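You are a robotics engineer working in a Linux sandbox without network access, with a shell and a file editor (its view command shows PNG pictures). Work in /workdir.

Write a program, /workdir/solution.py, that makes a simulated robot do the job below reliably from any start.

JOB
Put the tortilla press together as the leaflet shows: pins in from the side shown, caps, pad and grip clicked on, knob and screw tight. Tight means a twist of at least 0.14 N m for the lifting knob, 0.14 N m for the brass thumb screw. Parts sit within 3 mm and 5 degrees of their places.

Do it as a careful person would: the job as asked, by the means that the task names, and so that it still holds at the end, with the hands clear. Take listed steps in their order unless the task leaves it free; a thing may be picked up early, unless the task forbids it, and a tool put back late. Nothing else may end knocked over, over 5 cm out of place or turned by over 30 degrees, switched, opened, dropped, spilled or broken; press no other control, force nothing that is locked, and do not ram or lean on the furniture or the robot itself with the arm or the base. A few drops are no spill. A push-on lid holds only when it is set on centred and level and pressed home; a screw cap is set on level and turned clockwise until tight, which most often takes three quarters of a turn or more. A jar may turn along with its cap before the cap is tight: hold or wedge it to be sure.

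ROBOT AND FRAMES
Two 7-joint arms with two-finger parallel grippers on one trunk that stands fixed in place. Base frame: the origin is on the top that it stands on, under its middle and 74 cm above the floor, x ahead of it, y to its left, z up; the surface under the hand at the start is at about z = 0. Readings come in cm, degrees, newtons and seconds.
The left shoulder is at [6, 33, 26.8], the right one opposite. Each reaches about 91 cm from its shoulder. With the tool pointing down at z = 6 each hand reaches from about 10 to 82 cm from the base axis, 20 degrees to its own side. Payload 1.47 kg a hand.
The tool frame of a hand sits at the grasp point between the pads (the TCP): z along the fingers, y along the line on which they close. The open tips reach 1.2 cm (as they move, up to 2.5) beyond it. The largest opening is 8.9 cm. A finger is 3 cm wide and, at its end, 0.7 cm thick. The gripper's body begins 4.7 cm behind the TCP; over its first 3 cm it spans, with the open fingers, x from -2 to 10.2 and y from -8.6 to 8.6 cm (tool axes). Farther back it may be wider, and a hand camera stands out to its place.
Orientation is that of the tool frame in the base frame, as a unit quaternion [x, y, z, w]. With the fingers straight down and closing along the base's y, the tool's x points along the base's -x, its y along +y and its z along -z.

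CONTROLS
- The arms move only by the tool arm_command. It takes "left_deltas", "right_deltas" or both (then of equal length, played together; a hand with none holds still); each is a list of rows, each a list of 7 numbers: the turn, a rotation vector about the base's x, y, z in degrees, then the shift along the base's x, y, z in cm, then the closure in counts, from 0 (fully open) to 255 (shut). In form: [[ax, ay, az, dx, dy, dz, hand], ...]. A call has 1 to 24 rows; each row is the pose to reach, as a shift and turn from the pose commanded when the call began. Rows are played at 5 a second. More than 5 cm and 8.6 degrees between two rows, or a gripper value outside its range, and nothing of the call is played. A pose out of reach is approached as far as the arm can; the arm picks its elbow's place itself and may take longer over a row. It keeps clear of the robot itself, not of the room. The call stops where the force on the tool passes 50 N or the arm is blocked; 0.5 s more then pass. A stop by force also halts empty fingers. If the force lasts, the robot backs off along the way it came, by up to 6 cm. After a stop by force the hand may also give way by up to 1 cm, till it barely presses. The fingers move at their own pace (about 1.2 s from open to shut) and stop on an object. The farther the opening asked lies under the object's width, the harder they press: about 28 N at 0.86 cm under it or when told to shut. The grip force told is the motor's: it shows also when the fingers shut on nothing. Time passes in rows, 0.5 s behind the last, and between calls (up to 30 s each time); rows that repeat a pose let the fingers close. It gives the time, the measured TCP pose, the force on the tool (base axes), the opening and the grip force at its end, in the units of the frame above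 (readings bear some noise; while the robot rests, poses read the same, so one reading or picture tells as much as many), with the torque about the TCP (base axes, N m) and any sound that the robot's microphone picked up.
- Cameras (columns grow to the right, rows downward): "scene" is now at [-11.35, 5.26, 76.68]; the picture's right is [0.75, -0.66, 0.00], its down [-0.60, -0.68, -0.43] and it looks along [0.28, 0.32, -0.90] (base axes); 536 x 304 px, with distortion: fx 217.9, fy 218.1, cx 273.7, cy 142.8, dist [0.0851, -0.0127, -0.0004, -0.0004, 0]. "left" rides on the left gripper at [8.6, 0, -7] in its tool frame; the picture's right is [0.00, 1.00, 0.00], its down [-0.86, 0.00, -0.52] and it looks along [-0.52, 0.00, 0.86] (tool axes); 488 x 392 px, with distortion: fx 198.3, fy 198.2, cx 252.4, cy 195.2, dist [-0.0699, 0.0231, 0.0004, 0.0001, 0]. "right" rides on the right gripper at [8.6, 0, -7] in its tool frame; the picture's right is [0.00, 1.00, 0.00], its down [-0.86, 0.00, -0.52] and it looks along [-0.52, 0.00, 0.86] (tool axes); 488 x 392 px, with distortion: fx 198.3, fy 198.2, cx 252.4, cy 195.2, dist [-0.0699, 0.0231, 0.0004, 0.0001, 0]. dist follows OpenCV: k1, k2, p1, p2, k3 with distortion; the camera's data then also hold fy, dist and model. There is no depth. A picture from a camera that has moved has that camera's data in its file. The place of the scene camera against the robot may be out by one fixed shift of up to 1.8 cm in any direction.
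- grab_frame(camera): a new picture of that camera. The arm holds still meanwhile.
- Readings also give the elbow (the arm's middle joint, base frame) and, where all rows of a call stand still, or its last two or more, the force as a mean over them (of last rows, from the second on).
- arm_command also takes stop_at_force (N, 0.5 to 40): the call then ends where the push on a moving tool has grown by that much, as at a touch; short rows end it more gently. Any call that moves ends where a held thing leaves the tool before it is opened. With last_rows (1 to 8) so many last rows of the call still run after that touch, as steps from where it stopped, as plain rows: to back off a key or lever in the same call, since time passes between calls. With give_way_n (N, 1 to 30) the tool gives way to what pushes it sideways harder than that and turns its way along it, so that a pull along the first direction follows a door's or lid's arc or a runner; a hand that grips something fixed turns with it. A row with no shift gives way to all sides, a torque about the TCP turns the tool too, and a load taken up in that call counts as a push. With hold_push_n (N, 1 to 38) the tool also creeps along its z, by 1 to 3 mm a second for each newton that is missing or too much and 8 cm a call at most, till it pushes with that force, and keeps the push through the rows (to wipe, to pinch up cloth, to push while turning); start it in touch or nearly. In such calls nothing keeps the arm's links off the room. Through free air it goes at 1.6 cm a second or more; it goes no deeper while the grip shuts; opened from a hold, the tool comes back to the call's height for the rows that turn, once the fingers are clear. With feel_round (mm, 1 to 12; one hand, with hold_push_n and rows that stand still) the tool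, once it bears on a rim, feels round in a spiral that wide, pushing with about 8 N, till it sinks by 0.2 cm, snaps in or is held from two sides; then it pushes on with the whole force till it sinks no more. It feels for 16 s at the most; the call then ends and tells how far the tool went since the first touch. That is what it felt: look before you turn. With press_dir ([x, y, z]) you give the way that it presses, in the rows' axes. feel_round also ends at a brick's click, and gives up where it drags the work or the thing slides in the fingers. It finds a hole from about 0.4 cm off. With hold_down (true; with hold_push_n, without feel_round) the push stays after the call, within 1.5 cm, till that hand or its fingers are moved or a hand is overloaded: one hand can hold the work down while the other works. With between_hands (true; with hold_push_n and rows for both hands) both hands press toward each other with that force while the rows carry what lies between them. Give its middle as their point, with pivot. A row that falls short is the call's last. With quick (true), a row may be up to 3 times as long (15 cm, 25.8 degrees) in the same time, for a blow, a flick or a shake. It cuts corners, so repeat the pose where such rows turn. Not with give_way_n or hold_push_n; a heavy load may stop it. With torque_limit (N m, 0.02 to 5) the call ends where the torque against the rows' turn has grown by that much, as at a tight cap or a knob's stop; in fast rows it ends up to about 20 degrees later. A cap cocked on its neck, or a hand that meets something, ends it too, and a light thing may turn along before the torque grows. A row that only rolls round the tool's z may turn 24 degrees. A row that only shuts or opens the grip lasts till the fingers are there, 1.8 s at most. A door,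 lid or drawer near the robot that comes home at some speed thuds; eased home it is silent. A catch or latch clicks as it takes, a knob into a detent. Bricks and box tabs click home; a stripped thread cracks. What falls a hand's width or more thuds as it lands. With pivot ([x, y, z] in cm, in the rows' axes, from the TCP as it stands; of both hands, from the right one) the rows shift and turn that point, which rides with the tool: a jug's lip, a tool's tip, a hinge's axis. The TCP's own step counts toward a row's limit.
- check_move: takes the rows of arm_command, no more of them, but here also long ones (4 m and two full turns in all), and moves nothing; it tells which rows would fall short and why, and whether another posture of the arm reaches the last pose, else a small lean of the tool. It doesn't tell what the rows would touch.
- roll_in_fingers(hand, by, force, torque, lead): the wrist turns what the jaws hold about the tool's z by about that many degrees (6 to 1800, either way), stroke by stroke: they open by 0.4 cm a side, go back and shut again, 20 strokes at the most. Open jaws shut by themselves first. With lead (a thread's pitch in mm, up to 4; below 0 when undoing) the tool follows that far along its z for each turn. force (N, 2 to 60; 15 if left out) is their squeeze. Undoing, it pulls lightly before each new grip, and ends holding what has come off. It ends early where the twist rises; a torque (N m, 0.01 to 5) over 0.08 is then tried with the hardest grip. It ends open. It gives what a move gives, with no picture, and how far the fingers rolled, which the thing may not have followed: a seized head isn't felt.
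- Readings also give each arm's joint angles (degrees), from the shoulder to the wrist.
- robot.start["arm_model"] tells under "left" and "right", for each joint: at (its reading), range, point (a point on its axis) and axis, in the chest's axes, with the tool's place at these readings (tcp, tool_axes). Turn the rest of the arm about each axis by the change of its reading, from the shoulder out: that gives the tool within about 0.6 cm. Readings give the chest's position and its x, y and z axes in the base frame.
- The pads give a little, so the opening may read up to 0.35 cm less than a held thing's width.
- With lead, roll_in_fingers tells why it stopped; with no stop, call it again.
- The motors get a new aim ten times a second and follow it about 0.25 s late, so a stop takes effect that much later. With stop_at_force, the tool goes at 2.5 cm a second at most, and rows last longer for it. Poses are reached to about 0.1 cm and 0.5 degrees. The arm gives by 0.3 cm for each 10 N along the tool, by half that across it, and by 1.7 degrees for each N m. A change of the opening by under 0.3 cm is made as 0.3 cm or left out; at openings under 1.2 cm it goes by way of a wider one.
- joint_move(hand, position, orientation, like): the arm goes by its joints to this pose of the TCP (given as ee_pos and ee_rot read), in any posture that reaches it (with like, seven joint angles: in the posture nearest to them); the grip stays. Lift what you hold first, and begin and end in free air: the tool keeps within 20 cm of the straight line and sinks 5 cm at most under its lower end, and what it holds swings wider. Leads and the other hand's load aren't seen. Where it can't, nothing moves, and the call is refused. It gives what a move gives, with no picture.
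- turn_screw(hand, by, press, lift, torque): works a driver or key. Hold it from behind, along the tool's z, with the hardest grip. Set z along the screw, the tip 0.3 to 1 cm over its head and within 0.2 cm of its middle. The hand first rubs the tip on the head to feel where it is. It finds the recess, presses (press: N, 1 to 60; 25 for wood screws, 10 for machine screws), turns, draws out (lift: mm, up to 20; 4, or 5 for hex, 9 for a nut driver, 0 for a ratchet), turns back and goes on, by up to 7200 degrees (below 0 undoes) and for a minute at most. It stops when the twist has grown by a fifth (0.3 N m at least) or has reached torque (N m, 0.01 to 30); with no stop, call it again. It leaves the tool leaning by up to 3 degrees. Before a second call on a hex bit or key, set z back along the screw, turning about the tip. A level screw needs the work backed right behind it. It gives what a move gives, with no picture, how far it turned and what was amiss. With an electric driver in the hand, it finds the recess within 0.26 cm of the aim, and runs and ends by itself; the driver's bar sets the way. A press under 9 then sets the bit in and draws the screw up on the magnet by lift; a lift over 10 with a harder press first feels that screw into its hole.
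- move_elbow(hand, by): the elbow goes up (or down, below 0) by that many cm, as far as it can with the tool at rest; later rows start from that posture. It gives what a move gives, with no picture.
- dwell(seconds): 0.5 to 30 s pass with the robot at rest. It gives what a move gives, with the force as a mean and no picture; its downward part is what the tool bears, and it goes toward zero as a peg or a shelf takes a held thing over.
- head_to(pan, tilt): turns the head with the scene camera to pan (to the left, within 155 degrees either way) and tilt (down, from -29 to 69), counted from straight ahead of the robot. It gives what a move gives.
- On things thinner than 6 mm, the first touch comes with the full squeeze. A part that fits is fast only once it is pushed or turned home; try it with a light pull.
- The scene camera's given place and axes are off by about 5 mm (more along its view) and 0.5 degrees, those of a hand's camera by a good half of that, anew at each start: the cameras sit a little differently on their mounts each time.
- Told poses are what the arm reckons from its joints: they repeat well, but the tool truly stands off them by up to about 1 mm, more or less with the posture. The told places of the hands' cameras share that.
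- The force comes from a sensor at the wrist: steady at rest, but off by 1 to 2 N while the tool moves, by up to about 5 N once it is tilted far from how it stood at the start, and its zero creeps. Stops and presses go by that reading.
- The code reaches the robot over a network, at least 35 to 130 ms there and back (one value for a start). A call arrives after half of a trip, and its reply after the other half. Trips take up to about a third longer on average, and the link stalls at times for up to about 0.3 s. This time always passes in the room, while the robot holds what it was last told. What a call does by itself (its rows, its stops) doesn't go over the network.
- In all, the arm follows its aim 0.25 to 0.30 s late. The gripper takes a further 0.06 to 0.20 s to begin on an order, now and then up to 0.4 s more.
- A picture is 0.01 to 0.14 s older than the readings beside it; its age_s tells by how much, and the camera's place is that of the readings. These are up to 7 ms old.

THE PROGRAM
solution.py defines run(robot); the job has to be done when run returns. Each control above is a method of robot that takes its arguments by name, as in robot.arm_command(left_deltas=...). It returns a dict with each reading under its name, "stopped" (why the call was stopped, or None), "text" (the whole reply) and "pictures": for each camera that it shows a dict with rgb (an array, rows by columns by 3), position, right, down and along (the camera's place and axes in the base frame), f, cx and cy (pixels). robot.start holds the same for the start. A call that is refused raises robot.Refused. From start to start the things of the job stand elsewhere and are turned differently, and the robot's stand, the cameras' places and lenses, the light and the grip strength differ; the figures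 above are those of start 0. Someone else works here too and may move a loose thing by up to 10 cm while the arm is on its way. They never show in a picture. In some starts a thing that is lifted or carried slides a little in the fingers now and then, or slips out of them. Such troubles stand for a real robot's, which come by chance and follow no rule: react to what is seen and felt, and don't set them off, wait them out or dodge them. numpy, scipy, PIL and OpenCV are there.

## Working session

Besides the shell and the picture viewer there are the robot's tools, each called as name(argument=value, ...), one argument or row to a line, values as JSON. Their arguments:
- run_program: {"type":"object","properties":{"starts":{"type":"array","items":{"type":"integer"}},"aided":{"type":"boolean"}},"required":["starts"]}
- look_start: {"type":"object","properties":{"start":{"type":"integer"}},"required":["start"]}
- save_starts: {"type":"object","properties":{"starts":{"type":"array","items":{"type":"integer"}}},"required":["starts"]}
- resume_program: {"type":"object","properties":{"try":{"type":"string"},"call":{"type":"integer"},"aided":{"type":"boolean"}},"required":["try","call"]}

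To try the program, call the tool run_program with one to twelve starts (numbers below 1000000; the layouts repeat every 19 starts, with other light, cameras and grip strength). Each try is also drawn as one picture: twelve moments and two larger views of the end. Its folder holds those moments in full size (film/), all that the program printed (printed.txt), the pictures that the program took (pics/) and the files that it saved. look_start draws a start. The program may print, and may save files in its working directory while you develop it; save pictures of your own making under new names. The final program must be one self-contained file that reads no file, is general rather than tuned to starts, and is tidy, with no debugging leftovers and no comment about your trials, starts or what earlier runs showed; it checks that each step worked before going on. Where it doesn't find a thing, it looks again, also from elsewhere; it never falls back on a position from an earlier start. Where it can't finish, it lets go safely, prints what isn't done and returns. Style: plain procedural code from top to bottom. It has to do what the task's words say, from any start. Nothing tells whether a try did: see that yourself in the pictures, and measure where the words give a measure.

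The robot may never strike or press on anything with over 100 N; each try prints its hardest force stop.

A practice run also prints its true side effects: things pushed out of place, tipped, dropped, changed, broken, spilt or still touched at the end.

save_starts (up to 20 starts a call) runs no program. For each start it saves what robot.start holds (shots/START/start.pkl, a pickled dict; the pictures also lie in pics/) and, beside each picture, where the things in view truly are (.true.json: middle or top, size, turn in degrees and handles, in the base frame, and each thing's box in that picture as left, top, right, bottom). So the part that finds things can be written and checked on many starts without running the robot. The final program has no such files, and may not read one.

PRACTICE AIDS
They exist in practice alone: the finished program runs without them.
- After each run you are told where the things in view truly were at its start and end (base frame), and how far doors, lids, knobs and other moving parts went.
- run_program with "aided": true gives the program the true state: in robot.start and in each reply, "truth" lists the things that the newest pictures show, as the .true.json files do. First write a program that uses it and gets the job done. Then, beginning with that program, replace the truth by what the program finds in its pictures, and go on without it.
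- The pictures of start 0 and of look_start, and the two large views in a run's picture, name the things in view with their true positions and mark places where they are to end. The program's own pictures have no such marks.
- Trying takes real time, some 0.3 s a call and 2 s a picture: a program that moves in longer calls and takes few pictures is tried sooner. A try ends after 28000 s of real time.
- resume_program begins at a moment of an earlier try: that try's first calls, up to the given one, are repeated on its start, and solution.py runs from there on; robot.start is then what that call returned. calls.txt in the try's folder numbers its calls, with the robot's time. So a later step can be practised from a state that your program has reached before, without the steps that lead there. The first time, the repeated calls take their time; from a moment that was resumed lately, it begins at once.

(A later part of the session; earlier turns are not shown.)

```bash
cd /workdir; cat src/m_secure.py src/n_run.py; cat dev/x.py dev/rl.py dev/ov.py dev/lg.sh dev/ed.py
```

```text
# ---------------------------------------------------------------- making the parts fast

def come_to(name, tools, costs, opening, touching):
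    """Brings a hand over the handiest of some tool frames, given in the axes of a part's bearer, and looks from there.

    Gives the hand, that frame's index and the view."""
    bearer, maps = SEATS[name][0], obstacles(*touching)
    table = np.array([strain(hand, WORLD[bearer] @ tools, (opening,), maps) + costs for hand in HANDS])
    if not np.isfinite(table.min()):
        make_room()
        raise Trouble("there is no room to work on the %s" % name)
    row, index = np.unravel_index(table.argmin(), table.shape)
    hand, before = HANDS[row], WORLD[bearer]
    travel(hand, shifted(before @ tools[index], 5 * Z))
    set_gap(hand, opening)
    view = look(hand)
    check_bearer(name, [view])
    if apart(before, WORLD[bearer]) > 1.5:
        raise Trouble("the press has shifted")
    return hand, index, view


def holds_at_seat(name):
    """The fitting grasps of a part on its seat, in its bearer's axes, with what speaks against each."""
    tools, costs = grasps(kind_of(name), True)
    goals = spins(name, SEATS[name][1])
    return (goals[None] @ tools[:, None]).reshape(-1, 4, 4), np.repeat(costs, len(goals))


def out_of_seat(name, view, backs=(0.0,)):
    """Finds a round part on the line of its seat. Tells how far out it stands."""
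    seat = WORLD[name] = seat_of(name)
    if not refit(name, [view], np.array([0.08, 0.08, 0.4, 0.02, 0.02, 0.001]), seat @ frame(MIDDLE[kind_of(name)]),
                 [frame(Z * back) for back in backs], 1.0):
        lose(name, "is not on its seat")
    return at(inverse(seat), middle_of(name, WORLD[name]))[2] - MIDDLE[kind_of(name)][2]


def press_till_snap(hand, direction, step):
    """Presses on bit by bit. Tells whether a snap was heard."""
    snaps, start, before = NOW["snaps"], tool(hand)[:3, 3], np.array(NOW[hand + "_force"])
    for _ in range(14):
        stopped = move(hand, shifted(tool(hand), direction * step), step)
        if stopped or NOW["snaps"] > snaps or (before - NOW[hand + "_force"]) @ direction > 30 or (tool(hand)[:3, 3] - start) @ direction > 1.5:
            break
    return NOW["snaps"] > snaps


def check_lying(name):
    """Makes sure that the liner, the plate or the lever lies in its place, and centres it within its hinge's play."""
    hinged = {"plate": "back cap", "lever": "front cap"}.get(name) in DONE
    handles = ("knob", "screw") if hinged and name == "plate" else (name,)
    if len(handles) > 1:
        tools = np.array([SEATS[name][1] @ pointing_down(SEATS[handle][1][:3, 3] + Z * 3.7, yaw, lean) for handle in handles
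                          for lean in (0, -15, 15) for yaw in (90, -90)])
        costs = np.zeros(len(tools))
    else:
        tools, costs = holds_at_seat(name)
    hand, index, view = come_to(name, tools, costs, max(OPENING[handle] for handle in handles), handles)
    if not refit(name, [view], IN_PLACE * [1, 1, 2, 6, 3, 3]):
        if hinged:
            raise Trouble("the %s can't be made out" % name)
        lose(name, "is not on its seat")
    off = inverse(seat_of(name)) @ WORLD[name]
    if hinged and abs(at(off, (0, 12 * (name == "lever"), 0))[0]) > 0.12:
        close_at(hand, WORLD["base"] @ tools[index], handles[index * len(handles) // len(tools)])
        let_go(hand, gap(hand) + 1.2)
        put(name, seat_of(name))
    elif not hinged and (np.linalg.norm(off[:3, 3]) > (0.3 if name == "liner" else 0.45) or np.linalg.norm(rotation_between(np.eye(4), off)) > 4.5):
        del BEARER[name]
        raise Trouble("the %s lies askew" % name)


def push_pin_home(name):
    tools, costs = holds_at_seat(name)
    hand, index, view = come_to(name, tools, costs, OPENING["pin"], (name,))
    out = out_of_seat(name, view, np.arange(0, 5, 0.8))
    if out > 0.17:
        home = WORLD["base"] @ tools[index]
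        close_at(hand, shifted(home, seat_of(name)[:3, 2] * out), name)
        left = push(hand, shifted(home, seat_of(name)[:3, 2] * -0.3), 6, 0.2)
        let_go(hand, WIDTH["pin"] + 1.2)
        if left > 0.7:
            raise Trouble("the %s does not go home" % name)
    WORLD[name] = seat_of(name)


def click_cap(name):
    """One finger holds the pin by pressing on its head, while the other squeezes the cap on."""
    pin, tip, slope = name.replace("cap", "pin"), np.array([5.25, SEATS[name][1][1, 3], 3.5]), turn(Y, 6)
    tools = np.array([frame(tip - slope @ X * OPEN_GAP / 2, slope) @ pointing_down((0, 0, 0), yaw, lean) @ frame(-Z * tip_reach(OPEN_GAP))
                      for lean in (0, -12, 12) for yaw in (90, -90)])
    hand, index, view = come_to(name, tools, np.repeat([0, 1, 1], 2), OPEN_GAP, (name, pin))
    if out_of_seat(pin, view, (0.0, 0.8, 1.6)) > 0.6:
        DONE.discard(pin)
    out = out_of_seat(name, view, (0.2,))
    if pin not in DONE:
        raise Trouble("the %s has slid back" % pin)
    goal, snaps = shifted(WORLD["base"] @ tools[index], WORLD["base"][:3, 0] * max(0.0, out - 0.25)), NOW["snaps"]
    settle(hand, shifted(goal, 1.5 * Z))
    if push(hand, shifted(goal, -0.6 * Z), 6, 0.15) < 1.0:
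        pressure = min(22 + 6 * NOW["troubles"], 36)
        play(hand, [tool(hand)] * 8, hold_push_n=pressure)
        CLOSURE[hand] = 255
        play(hand, [tool(hand)] * 6, hold_push_n=pressure)
        set_gap(hand, gap(hand) + 0.5)
    move(hand, shifted(tool(hand), 3 * Z), 1.0)
    if NOW["snaps"] == snaps:
        raise Trouble("the %s has not clicked" % name)
    WORLD[name], WORLD[pin] = seat_of(name), seat_of(pin)


def click_pad(name):
    """Presses the pad home with the shut fingers."""
    top = SEATS[name][1][2, 3] + CORNERS[name][:, 2].max()
    tools = np.array([pointing_down((0, 0, top + 0.5), yaw, lean) @ frame(-Z * tip_reach(0)) for lean in (0, -10, 10) for yaw in range(0, 360, 30)])
    hand, index, view = come_to(name, tools, np.repeat([0, 1, 1], 12), 0.0, (name,))
    out_of_seat(name, view, (0.1, 0.9))
    goal, snaps = WORLD["plate"] @ tools[index], NOW["snaps"]
    move(hand, shifted(goal, Z))
    push(hand, shifted(goal, -Z), 6, 0.2)
    clicked = NOW["snaps"] > snaps or press_till_snap(hand, -Z, 0.25)
    move(hand, shifted(goal, 3 * Z))
    if not clicked:
        raise Trouble("the pad has not clicked")
    WORLD[name] = seat_of(name)


def click_grip(name):
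    """Takes the grip again and pushes it home; faster at each try, so that the press has no time to slide."""
    tools, costs = holds_at_seat(name)
    hand, index, view = come_to(name, tools, costs, OPENING[name], (name, "lever"))
    along = seat_of(name)[:3, 2]
    close_at(hand, shifted(WORLD["lever"] @ tools[index], along * out_of_seat(name, view, (0.3, 1.0))), name)
    start, clicked = tool(hand), press_till_snap(hand, -along, min(0.3 + 0.7 * NOW["troubles"], 2.4))
    move(hand, shifted(tool(hand), 0.25 * along + Z * (start[2, 3] - tool(hand)[2, 3])), 0.5)
    let_go(hand, OPENING[name])
    if not clicked:
        raise Trouble("the grip has not clicked")
    WORLD[name] = seat_of(name)


def tighten(name):
    """Rolls the knob or the screw down its thread till the twist tells that it is tight."""
    place, run = SEATS[name][1][:3, 3], ENTRY[name][0]
    tools = np.array([pointing_down(place + Z * (3.65 + run), yaw) for yaw in range(0, 360, 15)])
    hand, index, view = come_to(name, tools, 0, WIDTH[name] + 1.3, (name,))
    out = out_of_seat(name, view, (run, 0.0, 1.1))
    goal = frame(middle_of(name, WORLD[name]) * [1, 1, 0] + Z * (seat_of(name)[2, 3] + 3.65 + out), (WORLD["plate"] @ tools[index])[:3, :3])
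    close_at(hand, goal, name)
    stopped = None
    for _ in range(2):
        stopped = stopped or call("roll_in_fingers", hand=hand, by=1440, force=15, torque=0.21, lead=1.5 if name == "screw" else 1.0)
    let_go(hand, WIDTH[name] + 1.3)
    view = look(hand)
    check_bearer(name, [view])
    if out_of_seat(name, view, (0.0, run)) > 0.3 or "twist" not in (stopped or ""):
        raise Trouble("the %s is not tight" % name)
    WORLD[name] = seat_of(name)


SECURE = {"liner": check_lying, "plate": check_lying, "lever": check_lying, "pin": push_pin_home, "cap": click_cap,
          "pad": click_pad, "grip": click_grip, "knob": tighten, "screw": tighten}


# ---------------------------------------------------------------- the job

def work_on(name):
    """Does the next thing that is needed to get a part home."""
    if LOAD and (LOAD["name"] != name or LOAD["misses"] > 2 or not LOAD["way"]["fitting"]):
        set_down()
    elif LOST:
        find(next(iter(LOST)))
    elif not NOW["slid"]:
        make_room()
        NOW["slid"] = True
    elif LOAD:
        deliver(name)
    elif BEARER.get(name) != SEATS[name][0]:
        fetch(name)
    else:
        SECURE[kind_of(name)](name)
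        DONE.add(name)


def assemble():
    """Works through the leaflet's steps that are not done. Tells whether all of them are done then."""
    troubles = dict.fromkeys(SEATS, 0)
    while len(DONE) < len(SEATS):
        name = next(name for name in SEATS if name not in DONE)
        try:
            work_on(name)
        except Trouble as trouble:
            print("%s: %s" % (name, trouble))
            troubles[name] += 1
            if LOAD:
                LOAD["misses"] += 1
            if troubles[name] > 12:
                return False
        NOW["troubles"] = troubles[name] if name not in DONE else 0
    return True


def clear_away():
    """Puts down what is still held and takes the hands clear."""
    for action in (lambda: LOAD and set_down(), lambda: LOAD and let_go(LOAD["hand"], OPEN_GAP), lambda: glide(BUSY[0], PARK[BUSY[0]])):
        try:
            action()
        except Trouble as trouble:
            print(trouble)


def run(robot):
    NOW.update(robot.start, robot=robot, snaps=0, surveys=0, troubles=0, slid=False)
    LOST.update(dict.fromkeys(("base", "board", "liner", "plate", "pad", "knob", "screw")))
    if assemble():
        DONE.difference_update(("plate", "back pin", "lever", "front pin"))
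        assemble()
    clear_away()
    missing = [name for name in SEATS if name not in DONE]
    print("Not done: " + ", ".join(missing) if missing else "The press is put together.")


# ======================================================== development logger
import pickle, time, traceback, copy
np.set_printoptions(precision=2, suppress=True, linewidth=200)
TN={'base':'press base','board':'parts board','liner':'press liner','plate':'top plate','pad':'lever pad','knob':'lifting knob','screw':'brass thumb screw','lever':'press lever','grip':'lever grip','pin':'hinge pin','cap':'pin cap'}
_LOG=open('log.txt','w'); _N=[0]; _VIEWS=[]; _STATES=[]; _DEPTH=[0]
def log(*a):
    print('%4d %6.1f'%(_N[0],NOW.get('clock',0)),'  '*_DEPTH[0]+' '.join(str(x) for x in a),file=_LOG,flush=True)
def ps(T): return '%s x%.1f z%s'%(T[:3,3],heading(T[:3,0]),np.round(T[:3,2],3))
def terr(name,T):
    if T is None: return ''
    k=kind_of(name); ts=[t for t in (NOW.get('truth') or []) if t['name']==TN[k]]
    if not ts: return ''
    m=middle_of(name,T); t=min(ts,key=lambda t:np.linalg.norm(m-t['centre']))
    if k in RESTS: return 'ERR %s tilt %.0f/%s'%(m-t['centre'],angle(T[:3,2],Z),t['tilt'])
    yaw=heading(T[:3,0])
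    return 'ERR %s yaw %.1f'%(m-t['centre'],wrap(yaw-t['yaw']))
class _Spy:
    def __init__(s,r): s._r=r; s.start=r.start; s.Refused=r.Refused
    def __getattr__(s,n):
        f=getattr(s._r,n)
        def g(**k):
            _N[0]+=1
            try: r=f(**k)
            except s._r.Refused as e:
                log('REFUSED',n,str(e)[:200]); raise
            if n=='grab_frame':
                if 'truth' in r: NOW['truth']=r['truth']
                return r
            h=k.get('hand') or ('left' if 'left_deltas' in k else 'right')
            ex=[l for l in r['text'].split('\n') if l.startswith(('heard','fingers rolled'))]
            F=np.array(r[h+'_force'])
            if r['stopped'] or ex or np.linalg.norm(F)>4 or n!='arm_command':
                log('.',n[:5],h[0],r[h+'_ee_pos'],'F',F,'gap',r[h+'_finger_gap'],(r['stopped'] or '')[:70],ex or '','t=%.1f'%r['clock'])
            return r
        return g
def _wrap(fn,before=None,after=None,indent=False):
    f=globals()[fn]
    def g(*a,**k):
        if before: log(before(*a,**k))
        _DEPTH[0]+=indent; t0=time.process_time()
        try: r=f(*a,**k)
        finally: _DEPTH[0]-=indent
        if after:
            s=after(r,*a,**k)
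            if s: log(s+(' cpu %.1f'%(time.process_time()-t0) if time.process_time()-t0>1 else ''))
        return r
    globals()[fn]=g
def _state(): return copy.deepcopy(dict(WORLD=WORLD,BEARER=BEARER,MOUNT=MOUNT,LOAD=LOAD,LOST=LOST,DONE=DONE,FAILED=FAILED,BUSY=BUSY,CLOSURE=CLOSURE,WOOD=WOOD,NOW={k:v for k,v in NOW.items() if k not in ('robot','pictures','arm_model')}))
def _looked(v,hand):
    _VIEWS.append(dict(call=_N[0],camera=hand,told=v['tool']@MOUNT[hand],focal=v['focal'],centre=v['centre'],dist=v['dist'],tool=v['tool'],gap=v['gap'],joints={h:joints_of(h) for h in HANDS},state=_state()))
    return 'look %s %s'%(hand,ps(tool(hand)))
def _work(name):
    _STATES.append((_N[0],name,_state())); return '== work_on '+name
def _way(w): return w and '%s cost %.1f start-tool %s goal-tool %s'%(w['hand'],w['cost'],ps(w['start']@w['grasp']),ps(w['goal']@w['grasp']))
_wrap('look',after=_looked)
_wrap('work_on',before=_work,indent=True)
_wrap('fit_mount',after=lambda r,v:'mount %s share %.2f'%(r[0][:3,3]-[8.6,0,-7],r[1]))
_wrap('search',after=lambda r,n,*a:'search %s mark %.2f %s %s'%(n,r[0],r[1] is not None and ps(r[1]),terr(n,r[1])))
_wrap('way_to_seat',after=lambda r,n,s:_DEPTH[0]<=2 and 'way_to_seat %s'%_way(r))
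_wrap('way_by_table',after=lambda r,n,s:'way_by_table %s'%_way(r),indent=True)
_wrap('roomier_place',after=lambda r:'roomier %s from %s'%(r is not None and ps(r),ps(WORLD['base'])))
_wrap('push',after=lambda r,h,g,l,*a:'push left %.2f lim %s at %s'%(r,l,tool(h)[:3,3]))
_wrap('travel',after=lambda r,h,g:'travelled %s %s q%s'%(h,ps(tool(h)),joints_of(h).round(0)))
_wrap('out_of_seat',after=lambda r,n,*a:'out_of_seat %s %.2f'%(n,r))
_wrap('close_at',after=lambda r,h,g,n:'closed on %s gap %.2f at %s'%(n,gap(h),ps(tool(h))))
_wrap('let_go',after=lambda r,h,o:'let go')
_LAST={}
_fit=fit
def fit(name,T,views,*a,**k):
    r=_fit(name,T,views,*a,**k); _LAST.setdefault('shares',[]).append(r[1]); return r
_judged=judged
def judged(*a,**k):
    r=_judged(*a,**k); _LAST.setdefault('marks',[]).append(r[0]); return r
def _clear(f):
    def g(*a,**k):
        _LAST.clear(); return f(*a,**k)
    return g
for _n in ('refit','check_loose','check_load'): globals()[_n]=_clear(globals()[_n])
_wrap('refit',after=lambda r,n,v,*a,**k:'refit %s %s share %.2f col %.2f %s %s'%(n,r,max(_LAST['shares']),colour_match(n,WORLD[n],v),ps(WORLD[n]),terr(n,WORLD[n])))
_wrap('check_loose',after=lambda r,n,v:'loose %s mark %.2f %s %s'%(n,max(_LAST['marks']),ps(WORLD[n]),terr(n,WORLD[n])))
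_wrap('check_load',after=lambda r,v:'load share %.2f n%d moved %s turned %s %s'%(max(_LAST['shares']),len(_LAST['shares']),middle_of(LOAD['name'],LOAD['frame'])-middle_of(LOAD['name'],LOAD['taken']),rotation_between(LOAD['taken'],LOAD['frame']).round(1),terr(LOAD['name'],load_frame()))+' TAKEN '+terr(LOAD['name'],tool(LOAD['hand'])@LOAD['taken'])+' s0 %.2f'%_LAST['shares'][0])
_wrap('lose',before=lambda n,w:'LOSE %s %s marks %s'%(n,w,np.round(max(_LAST.get('marks',[0])),2)))
for _n in ('find','fetch','deliver','set_down','make_room','clear_away'): _wrap(_n,before=lambda *a,_n=_n:_n+' '+' '.join(a),indent=True)
_print=print
def print(*a,**k):
    if 'file' not in k: log('PRINT',*a); _print('[%d %.0f]'%(_N[0],NOW.get('clock',0)),*a)
    else: _print(*a,**k)
_run=run
def run(robot):
    try: _run(_Spy(robot))
    except Exception:
        print(traceback.format_exc()[-1200:])
    finally:
        pickle.dump(dict(views=_VIEWS,states=_STATES,ROOM={k:(v.astype(np.float16) if v.dtype.kind=='f' else v) for k,v in ROOM.items()}),open('log.pkl','wb'))
        print('cpu %.0f'%time.process_time())
"""Offline access to the views of a logged run: R=Run('026_start1'); v=R.view(191) restores the state and gives the view."""
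import pickle,glob,sys,time,copy,os
for f in sorted(glob.glob('/workdir/src/[a-y]_*.py')): exec(open(f).read())
np.set_printoptions(precision=2, suppress=True, linewidth=200)
TN={'base':'press base','board':'parts board','liner':'press liner','plate':'top plate','pad':'lever pad','knob':'lifting knob','screw':'brass thumb screw','lever':'press lever','grip':'lever grip','pin':'hinge pin','cap':'pin cap'}
def ps(T): return '%s x%.1f z%s'%(T[:3,3],heading(T[:3,0]),np.round(T[:3,2],3))
def terr(name,T):
    if T is None: return ''
    k=kind_of(name); ts=[t for t in (NOW.get('truth') or []) if t['name']==TN[k]]
    if not ts: return ''
    m=middle_of(name,T); t=min(ts,key=lambda t:np.linalg.norm(m-t['centre']))
    if k in RESTS: return 'ERR %s tilt %.0f/%s'%(m-t['centre'],angle(T[:3,2],Z),t['tilt'])
    return 'ERR %s yaw %.1f'%(m-t['centre'],wrap(heading(T[:3,0])-t['yaw']))
def restore(st):
    st=copy.deepcopy(st)
    for T in st['WORLD'].values(): T[:3,:3]=Rotation.from_matrix(T[:3,:3]).as_matrix()
    for k,v in st.items():
        g=globals()[k]
        if isinstance(g,list): g[:]=v
        else: g.clear(); g.update(v)
class Run:
    def __init__(s,name):
        s.dir='/workdir/runs/'+name; d=pickle.load(open(s.dir+'/log.pkl','rb'))
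        s.views={v['call']:v for v in d['views']}; s.files=dict(zip(s.views,sorted((f for f in glob.glob(s.dir+'/pics/*.png') if not os.path.basename(f).startswith('000')),key=lambda f:int(os.path.basename(f).split('_')[0])))); s.states=d['states']
        s.room={k:(v.astype(np.float32) if v.dtype.kind=='f' else v) for k,v in d['ROOM'].items()}; ROOM.update(s.room)
        s.mount=None; m={}
        for h in HANDS:
            cs=[c for c in sorted(s.views) if s.views[c]['camera']==h][:3]
            if len(cs)==3:
                v0=s.views[cs[0]]; MOUNT[h]=inverse(v0['tool'])@v0['told']; m[h]=fit_mount([s.view(c,False) for c in cs])[0]
        s.mount=m; MOUNT.update(m)
    def state(s,call):
        ROOM.update(s.room); restore([st for st in s.states if st[0]<=call][-1][2]); MOUNT.update(s.mount)
    def view(s,call,state=True):
        m=s.views[call]; st=m['state']
        if state: ROOM.update(s.room); restore(st); MOUNT.update(s.mount)
        rgb=cv2.imread(s.files[call])[:,:,::-1].copy()
        L=st['LOAD']; loads=[(shape_of(L['name']),m['tool']@L['frame'])] if L else []
        pic=dict(rgb=rgb,position=m['told'][:3,3],right=m['told'][:3,0],down=m['told'][:3,1],along=m['told'][:3,2],f=m['focal'][0],fy=m['focal'][1],cx=m['centre'][0],cy=m['centre'][1],dist=m['dist'])
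        return make_view(pic,m['camera'],m['tool'],m['gap'],robot_shapes(m['joints'],m['camera']),loads)
def overlay(v,things,sc=2,held=()):
    """things: names in WORLD or (name,T)"""
    im=cv2.resize(v['rgb'][:,:,::-1],None,fx=sc,fy=sc,interpolation=cv2.INTER_CUBIC)
    for th in things:
        n,T=(th,WORLD[th]) if isinstance(th,str) else th
        isload=LOAD and LOAD['name']==n
        p,uv,nr=seen_edges(v,shape_of(n),T,[] if isload else (neighbours(n,T) if n in WORLD else [])+v['loads'])
        if len(p)<2: continue
        off,st=edge_offsets(v,uv,nr,1.5); ok=(abs(off)<1.1)&(st>4)
        for u,o in zip(uv,ok): cv2.circle(im,tuple(int(round(x*16)) for x in (u+.5)*sc-.5),12,(0,255,0) if o else (255,0,255),-1,cv2.LINE_AA,4)
    return im
def grid(ims,cols,out):
    H=max(i.shape[0] for i in ims);W=max(i.shape[1] for i in ims)
    ims=[cv2.copyMakeBorder(i,0,H-i.shape[0],0,W-i.shape[1],0) for i in ims]
    while len(ims)%cols: ims.append(ims[0]*0)
    cv2.imwrite(out,np.vstack([np.hstack(ims[i:i+cols]) for i in range(0,len(ims),cols)]))
def crop(im,v,point,half,sc):
    u=project(v,[point])[0]*sc; x,y=int(u[0]),int(u[1]); h=int(half*sc)
    im=cv2.copyMakeBorder(im,h,h,h,h,0); x=min(max(x,0),im.shape[1]-2*h); y=min(max(y,0),im.shape[0]-2*h)
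    return im[y:y+2*h,x:x+2*h]
"""ov.py out cols scale run:call:name,name ..."""
exec(open('/workdir/dev/rl.py').read())
ims=[]
for a in sys.argv[4:]:
    r,c,n=a.split(':'); R=Run(r); v=R.view(int(c))
    th=[x for x in n.split(',') if x in WORLD]+([(LOAD['name'],load_frame())] if LOAD and 'L' in n.split(',') else [])
    ims.append(overlay(v,th,float(sys.argv[3])))
grid(ims,int(sys.argv[2]),'/workdir/v/'+sys.argv[1]+'.png')
#!/bin/bash
# lg.sh run from to [width]
awk -v a=$2 -v b=$3 '$1>=a && $1<=b' /workdir/runs/$1/log.txt | grep -v " look \|== work_on" | sed -E 's/  +/ /g; s/stopped in row ([0-9]+) \([a-z]+ hand\): the force on the tool changed.*  ?t=/STOP\1 t=/; s/\[ /[/g' | cut -c1-${4:-190}
def sub(f,a,b):
    f='/workdir/'+f; s=open(f).read(); assert a in s,(f,a); open(f,'w').write(s.replace(a,b))
def between(f,a,b,new):
    f='/workdir/'+f; s=open(f).read(); i=s.index(a); j=s.index(b,i) if b else len(s); open(f,'w').write(s[:i]+new+s[j:])
```

```bash
cd /workdir; dev/lg.sh 027_start1 100 150 200
```

```text
 101 167.2 travelled left [43.33 32.24 10.19] x-84.3 z[0. 0. -1.] q[20. -7. -19. 147. -4. 39. -80.]
 103 168.4 refit base True share 0.86 col 0.71 [34.18 26.69 0. ] x-85.2 z[0. 0. 1.] ERR [0.08 0.09 0.24] yaw -0.2
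 103 168.4 refit back pin True share 0.88 col 0.27 [44.09 23.09 3.59] x93.9 z[-0.07 1. -0.01] ERR [0.05 0.12 0.07] tilt 90/90
 103 168.4 out_of_seat back pin -0.12
 103 168.4 fetch back cap
 103 168.4 way_to_seat right cost 1.9 start-tool [22.57 -7.05 3.7 ] x86.6 z[0. 0. -1.] goal-tool [44.23 21.68 5.7 ] x94.8 z[-0. 0. -1.]
 107 178.7 travelled right [22.51 -7.09 11.74] x86.3 z[0. 0. -1.] q[90. -26. -34. 158. -20. 46. -13.]
 109 179.9 refit board True share 0.89 col 0.54 [29.57 3.32 0. ] x-93.4 z[0. 0. 1.] ERR [-0.03 0.02 0. ] yaw -0.4
 109 179.9 loose back cap mark 1.84 [22.71 -4.29 1.6 ] x87.0 z[-0.06 -1. 0. ] ERR [-0.04 0.02 -0. ] tilt 90/90
 111 181.3 loose back cap mark 1.98 [22.7 -4.29 1.6 ] x-99.5 z[-0.06 -1. -0. ] ERR [-0.05 0.02 -0. ] tilt 90/90
 115 186.7 push left 0.02 lim 6 at [22.54 -7.08 3.7 ]
 116 188.1 closed on back cap gap 1.57 at [22.53 -7.09 3.69] x86.7 z[0. 0. -1.]
 117 189.5 push left 0.02 lim 10 at [22.53 -7.07 5.2 ]
 117 189.5 deliver back cap
 119 193.6 travelled right [44.33 19.98 9.06] x94.8 z[-0.01 -0. -1. ] q[68. 46. -20. 75. 17. 62. -50.]
 120 193.6 load share 0.69 n1 moved [-0.04 -0. 0. ] turned [0. 0. -0.] ERR [-0.04 -0.06 -0.03] tilt 90/90 TAKEN ERR [-0.04 -0.02 -0.03] tilt 90/90 s0 0.69
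 120 193.6 refit base True share 0.89 col 0.88 [34.09 26.53 0. ] x-85.3 z[0. 0. 1.] ERR [-0.01 -0.07 0.24] yaw -0.3
 121 196.0 push left 0.05 lim 6 at [44.24 19.86 5.72]
 122 196.0 load share 0.79 n1 moved [-0.04 -0. -0. ] turned [0. 0. -0.] ERR [-0.01 -0.07 0.03] tilt 90/90 TAKEN ERR [-0.01 -0.03 0.03] tilt 90/90 s0 0.79
 122 196.0 refit base True share 0.93 col 0.90 [34.08 26.54 0. ] x-85.3 z[0. 0. 1.] ERR [-0.02 -0.06 0.24] yaw -0.3
 123 199.2 push left 0.08 lim 6 at [44.16 21.38 5.75]
 125 201.9 let go
 126 205.1 travelled right [43.71 26.49 10.13] x4.9 z[-0.01 0.11 -0.99] q[74. 56. -32. 60. 34. 66. 37.]
 128 207.0 refit base True share 0.81 col 0.47 [33.96 26.62 0. ] x-85.4 z[0. 0. 1.] ERR [-0.14 0.02 0.24] yaw -0.4
 128 207.0 refit back pin True share 0.76 col 0.28 [43.88 23.13 3.6 ] x93.8 z[-0.07 1. -0.01] ERR [-0.13 -0.03 0.06] tilt 91/90
 128 207.0 out_of_seat back pin 0.02
 128 207.0 refit back cap True share 0.89 col 0.86 [43.88 24.29 3.54] x-86.0 z[0.08 -1. -0. ] ERR [-0.05 0.11 0.03] tilt 90/90
 128 207.0 out_of_seat back cap 0.07
 130 208.6 . arm_c r [43.57, 26.62, 4.87] F [-0.8 -0.1 4.1] gap 8.93 t=212.4
 130 212.4 push left 0.35 lim 6 at [43.57 26.62 4.87]
 131 212.4 . arm_c r [43.6, 26.97, 4.73] F [-8.5 -10. 21.4] gap 8.99 t=214.6
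 132 214.6 . arm_c r [43.75, 26.62, 5.12] F [-7.9 -13.1 20.5] gap 8.16 t=221.2
 134 224.6 PRINT back cap: the back cap has not clicked
 136 226.2 . joint r [43.64, 26.59, 18.13] F [-0.4 -0.1 -0.2] gap 8.64 t=227.8
 138 234.1 travelled right [43.5 26.38 10.06] x-175.4 z[-0. 0.11 -0.99] q[40. 55. 31. 62. -24. 63. -117.]
 140 234.9 refit base True share 0.83 col 0.84 [34.09 26.75 0. ] x-85.6 z[0. 0. 1.] ERR [-0.11 0.15 0.24] yaw -0.6
 140 234.9 refit back pin True share 0.96 col 0.26 [43.98 23.5 3.61] x94.3 z[-0.07 1. -0. ] ERR [-0.06 0.04 0.09] tilt 90/90
 140 234.9 out_of_seat back pin 0.30
 140 234.9 refit back cap True share 0.86 col 0.91 [43.98 24.54 3.64] x94.6 z[0.07 -1. 0.01] ERR [-0.05 -0.05 0.14] tilt 90/90
 140 234.9 out_of_seat back cap -0.08
 144 238.5 . arm_c r [43.8, 26.69, 5.11] F [-0.2 -1. 1.6] gap 8.67 STOP16 t=242.4
 145 242.4 . arm_c r [43.78, 26.77, 5.02] F [0.4 0.6 6.3] gap 8.77 t=244.0
 145 244.0 push left 0.52 lim 6 at [43.78 26.77 5.02]
 146 244.0 . arm_c r [43.84, 27.12, 4.71] F [-8.2 -12.7 27.1] gap 8.99 t=246.2
 147 246.2 . arm_c r [43.86, 27.06, 4.79] F [-7.4 -11.6 26.7] gap 8.9 t=252.8
 149 256.7 PRINT back cap: the back cap has not clicked
```

```bash
cd /workdir; grep -n "PRINT" runs/027_start0/log.txt runs/027_start6/log.txt runs/027_start7/log.txt | cut -c1-150; grep -n "roll_\|out_of_seat knob\|out_of_seat screw\|closed on knob\|closed on screw" runs/027_start[067]/log.txt | cut -c1-260
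```

```text
runs/027_start0/log.txt:218: 177  278.5 PRINT knob: the knob has been set down
runs/027_start0/log.txt:273: 216  456.2 PRINT knob: the knob is not tight
runs/027_start0/log.txt:329: 263  662.9 PRINT screw: the screw is not tight
runs/027_start0/log.txt:368: 293  722.6 PRINT lever: the lever or its seat has shifted
runs/027_start0/log.txt:375: 296  725.0 PRINT lever: the lever or its seat has shifted
runs/027_start0/log.txt:532: 441  977.6 PRINT The press is put together.
runs/027_start0/log.txt:533: 441  977.6 PRINT cpu 45
runs/027_start6/log.txt:182: 139  233.8 PRINT pad: the pad has been set down
runs/027_start6/log.txt:213: 166  283.8 PRINT pad: the pad has been set down
runs/027_start6/log.txt:299: 230  497.6 PRINT knob: the knob is not tight
runs/027_start6/log.txt:354: 274  699.8 PRINT screw: the screw is not tight
runs/027_start6/log.txt:539: 447 1007.7 PRINT The press is put together.
runs/027_start6/log.txt:540: 447 1007.7 PRINT cpu 46
runs/027_start7/log.txt:250: 197  443.0 PRINT knob: the knob is not tight
runs/027_start7/log.txt:303: 237  635.6 PRINT screw: the screw is not tight
runs/027_start7/log.txt:478: 378  891.8 PRINT The press is put together.
runs/027_start7/log.txt:479: 378  891.8 PRINT cpu 40
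runs/027_start0/log.txt:208: 168  265.6     closed on knob gap 2.80 at [45.96 10.34  2.99] x-30.1 z[ 0.61 -0.36 -0.7 ]
runs/027_start0/log.txt:238: 193  300.9     closed on knob gap 2.76 at [46.58  7.43  3.35] x-17.6 z[ 0.15 -0.04 -0.99]
runs/027_start0/log.txt:263: 207  322.2   out_of_seat knob 0.67
runs/027_start0/log.txt:265: 211  327.8   closed on knob gap 2.76 at [34.35 42.13  8.  ] x13.8 z[ 0.    0.01 -1.  ]
runs/027_start0/log.txt:266: 212  327.8   . roll_ l [34.35, 42.18, 7.87] F [0.  0.4 0.5] gap 4.16  ['fingers rolled: 1100.0'] t=392.0
runs/027_start0/log.txt:267: 213  392.0   . roll_ l [34.34, 42.2, 7.76] F [ 0.2 -0.1  0.7] gap 4.16  ['fingers rolled: 900.0'] t=454.1
runs/027_start0/log.txt:272: 216  456.2   out_of_seat knob 0.11
runs/027_start0/log.txt:280: 221  471.2   out_of_seat knob 0.17
runs/027_start0/log.txt:282: 224  476.0   closed on knob gap 2.76 at [34.39 42.19  7.42] x13.3 z[ 0.  0. -1.]
runs/027_start0/log.txt:283: 225  476.0   . roll_ l [34.46, 42.27, 7.42] F [0.1 0.2 0.9] gap 4.12 the twist at the wrist rose to the torque asked for ['fingers rolled: 107.0'] t=491.5
runs/027_start0/log.txt:288: 228  493.7   out_of_seat knob 0.08
runs/027_start0/log.txt:299: 238  508.7     closed on screw gap 2.44 at [23.51  9.22  4.48] x-40.2 z[-0. -0. -1.]
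runs/027_start0/log.txt:319: 254  528.5   out_of_seat screw 0.74
runs/027_start0/log.txt:321: 258  534.1   closed on screw gap 2.48 at [33.99 32.18  7.67] x-1.5 z[ 0.01 -0.   -1.  ]
runs/027_start0/log.txt:322: 259  534.1   . roll_ l [34.07, 32.15, 7.23] F [ 0.1 -0.2  0.6] gap 3.72  ['fingers rolled: 1100.0'] t=598.0
runs/027_start0/log.txt:323: 260  598.0   . roll_ l [34.06, 32.25, 6.88] F [-0.1 -0.3  0.7] gap 3.68  ['fingers rolled: 900.0'] t=660.7
runs/027_start0/log.txt:328: 263  662.9   out_of_seat screw 0.14
runs/027_start0/log.txt:336: 268  677.9   out_of_seat screw 0.23
runs/027_start0/log.txt:338: 272  683.7   closed on screw gap 2.48 at [34.05 32.25  7.21] x-2.1 z[ 0. -0. -1.]
runs/027_start0/log.txt:339: 273  683.7   . roll_ l [34.11, 32.33, 7.13] F [ 0.  -0.5  0.5] gap 3.68 the twist at the wrist rose to the torque asked for ['fingers rolled: 107.0'] t=699.2
runs/027_start0/log.txt:344: 276  701.4   out_of_seat screw 0.18
runs/027_start0/log.txt:511: 422  939.0   closed on knob gap 2.76 at [34.61 42.38  7.45] x-2.5 z[ 0.  0. -1.]
runs/027_start6/log.txt:268: 207  343.7     closed on knob gap 2.76 at [13.09 10.51  3.62] x-70.0 z[ 0. -0. -1.]
runs/027_start6/log.txt:289: 221  363.0   out_of_seat knob 0.71
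runs/027_start6/log.txt:291: 225  368.6   closed on knob gap 2.76 at [32.66 35.43  7.91] x11.6 z[ 0. -0. -1.]
runs/027_start6/log.txt:292: 226  368.6   . roll_ l [32.67, 35.56, 7.61] F [0.  0.  0.2] gap 4.11  ['fingers rolled: 1110.0'] t=433.2
runs/027_start6/log.txt:293: 227  433.2   . roll_ l [32.71, 35.62, 7.38] F [-0.3 -0.1  0.1] gap 4.11  ['fingers rolled: 900.0'] t=495.4
runs/027_start6/log.txt:298: 230  497.6   out_of_seat knob 0.15
runs/027_start6/log.txt:306: 235  511.8   out_of_seat knob 0.19
runs/027_start6/log.txt:308: 238  516.4   closed on knob gap 2.76 at [32.74 35.69  7.42] x10.7 z[ 0.01 -0.   -1.  ]
runs/027_start6/log.txt:309: 239  516.4   . roll_ l [32.83, 35.73, 7.38] F [-0.4 -0.1  0. ] gap 4.11 the twist at the wrist rose to the torque asked for ['fingers rolled: 111.0'] t=531.9
runs/027_start6/log.txt:314: 242  534.1   out_of_seat knob 0.06
runs/027_start6/log.txt:325: 252  549.5     closed on screw gap 2.49 at [34.83  3.79  4.45] x-40.1 z[-0.  0. -1.]
runs/027_start6/log.txt:344: 265  565.8   out_of_seat screw 0.70
runs/027_start6/log.txt:346: 269  571.4   closed on screw gap 2.43 at [31.88 25.71  7.71] x-19.9 z[ 0.01 -0.   -1.  ]
runs/027_start6/log.txt:347: 270  571.4   . roll_ l [31.87, 25.9, 7.37] F [-0.4 -0.6  0.1] gap 3.6  ['fingers rolled: 1100.0'] t=635.7
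runs/027_start6/log.txt:348: 271  635.7   . roll_ l [31.8, 25.73, 7.12] F [-0.5 -0.2  0.2] gap 3.6  ['fingers rolled: 890.0'] t=697.6
runs/027_start6/log.txt:353: 274  699.8   out_of_seat screw 0.15
runs/027_start6/log.txt:361: 279  714.9   out_of_seat screw 0.16
runs/027_start6/log.txt:363: 283  720.9   closed on screw gap 2.49 at [31.9  25.76  7.14] x-20.3 z[ 0.01 -0.01 -1.  ]
runs/027_start6/log.txt:364: 284  720.9   . roll_ l [31.95, 25.82, 7.09] F [-0.4 -0.3  0.1] gap 3.69 the twist at the wrist rose to the torque asked for ['fingers rolled: 131.0'] t=736.6
runs/027_start6/log.txt:369: 287  738.8   out_of_seat screw 0.13
runs/027_start6/log.txt:516: 421  950.6   closed on screw gap 2.49 at [31.98 25.66  7.16] x-3.8 z[-0.  0. -1.]
runs/027_start7/log.txt:220: 175  289.4     closed on knob gap 2.76 at [ 8.03 11.66  3.95] x-39.9 z[-0.2   0.17 -0.97]
runs/027_start7/log.txt:240: 189  308.0   out_of_seat knob 0.62
runs/027_start7/log.txt:242: 192  312.6   closed on knob gap 2.81 at [38.96 32.55  7.8 ] x-6.1 z[ 0.01  0.01 -1.  ]
runs/027_start7/log.txt:243: 193  312.6   . roll_ l [38.91, 32.58, 7.56] F [-0.3  0.1 -0.1] gap 4.12  ['fingers rolled: 1050.0'] t=377.5
runs/027_start7/log.txt:244: 194  377.5   . roll_ l [38.79, 32.38, 7.32] F [-0.8 -0.1  0.3] gap 4.12  ['fingers rolled: 910.0'] t=440.8
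runs/027_start7/log.txt:249: 197  443.0   out_of_seat knob 0.16
runs/027_start7/log.txt:256: 200  449.5   out_of_seat knob 0.15
runs/027_start7/log.txt:258: 203  454.3   closed on knob gap 2.81 at [38.8  32.44  7.39] x-6.4 z[ 0.01  0.   -1.  ]
runs/027_start7/log.txt:259: 204  454.3   . roll_ l [38.87, 32.34, 7.35] F [-0.8  0.4  0.3] gap 4.12 the twist at the wrist rose to the torque asked for ['fingers rolled: 111.0'] t=469.8
runs/027_start7/log.txt:264: 207  472.0   out_of_seat knob 0.07
runs/027_start7/log.txt:274: 214  482.7     closed on screw gap 2.48 at [17.47 22.05  4.01] x-40.0 z[-0.2   0.17 -0.96]
runs/027_start7/log.txt:293: 227  501.2   out_of_seat screw 0.66
runs/027_start7/log.txt:295: 232  508.0   closed on screw gap 2.44 at [39.99 42.32  7.75] x8.0 z[ 0.    0.01 -1.  ]
runs/027_start7/log.txt:296: 233  508.0   . roll_ l [39.88, 42.4, 7.38] F [-0.7  0.   0.4] gap 3.68  ['fingers rolled: 1050.0'] t=571.4
runs/027_start7/log.txt:297: 234  571.4   . roll_ l [40.0, 42.43, 7.07] F [-0.6  0.2  0.4] gap 3.61  ['fingers rolled: 900.0'] t=633.4
runs/027_start7/log.txt:302: 237  635.6   out_of_seat screw 0.13
runs/027_start7/log.txt:309: 240  642.0   out_of_seat screw 0.28
runs/027_start7/log.txt:311: 243  647.0   closed on screw gap 2.48 at [40.05 42.46  7.28] x24.1 z[ 0.    0.01 -1.  ]
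runs/027_start7/log.txt:312: 244  647.0   . roll_ l [39.98, 42.55, 7.18] F [-0.5 -0.2  0.5] gap 3.68 the twist at the wrist rose to the torque asked for ['fingers rolled: 163.0'] t=672.5
runs/027_start7/log.txt:317: 247  674.7   out_of_seat screw 0.06
```

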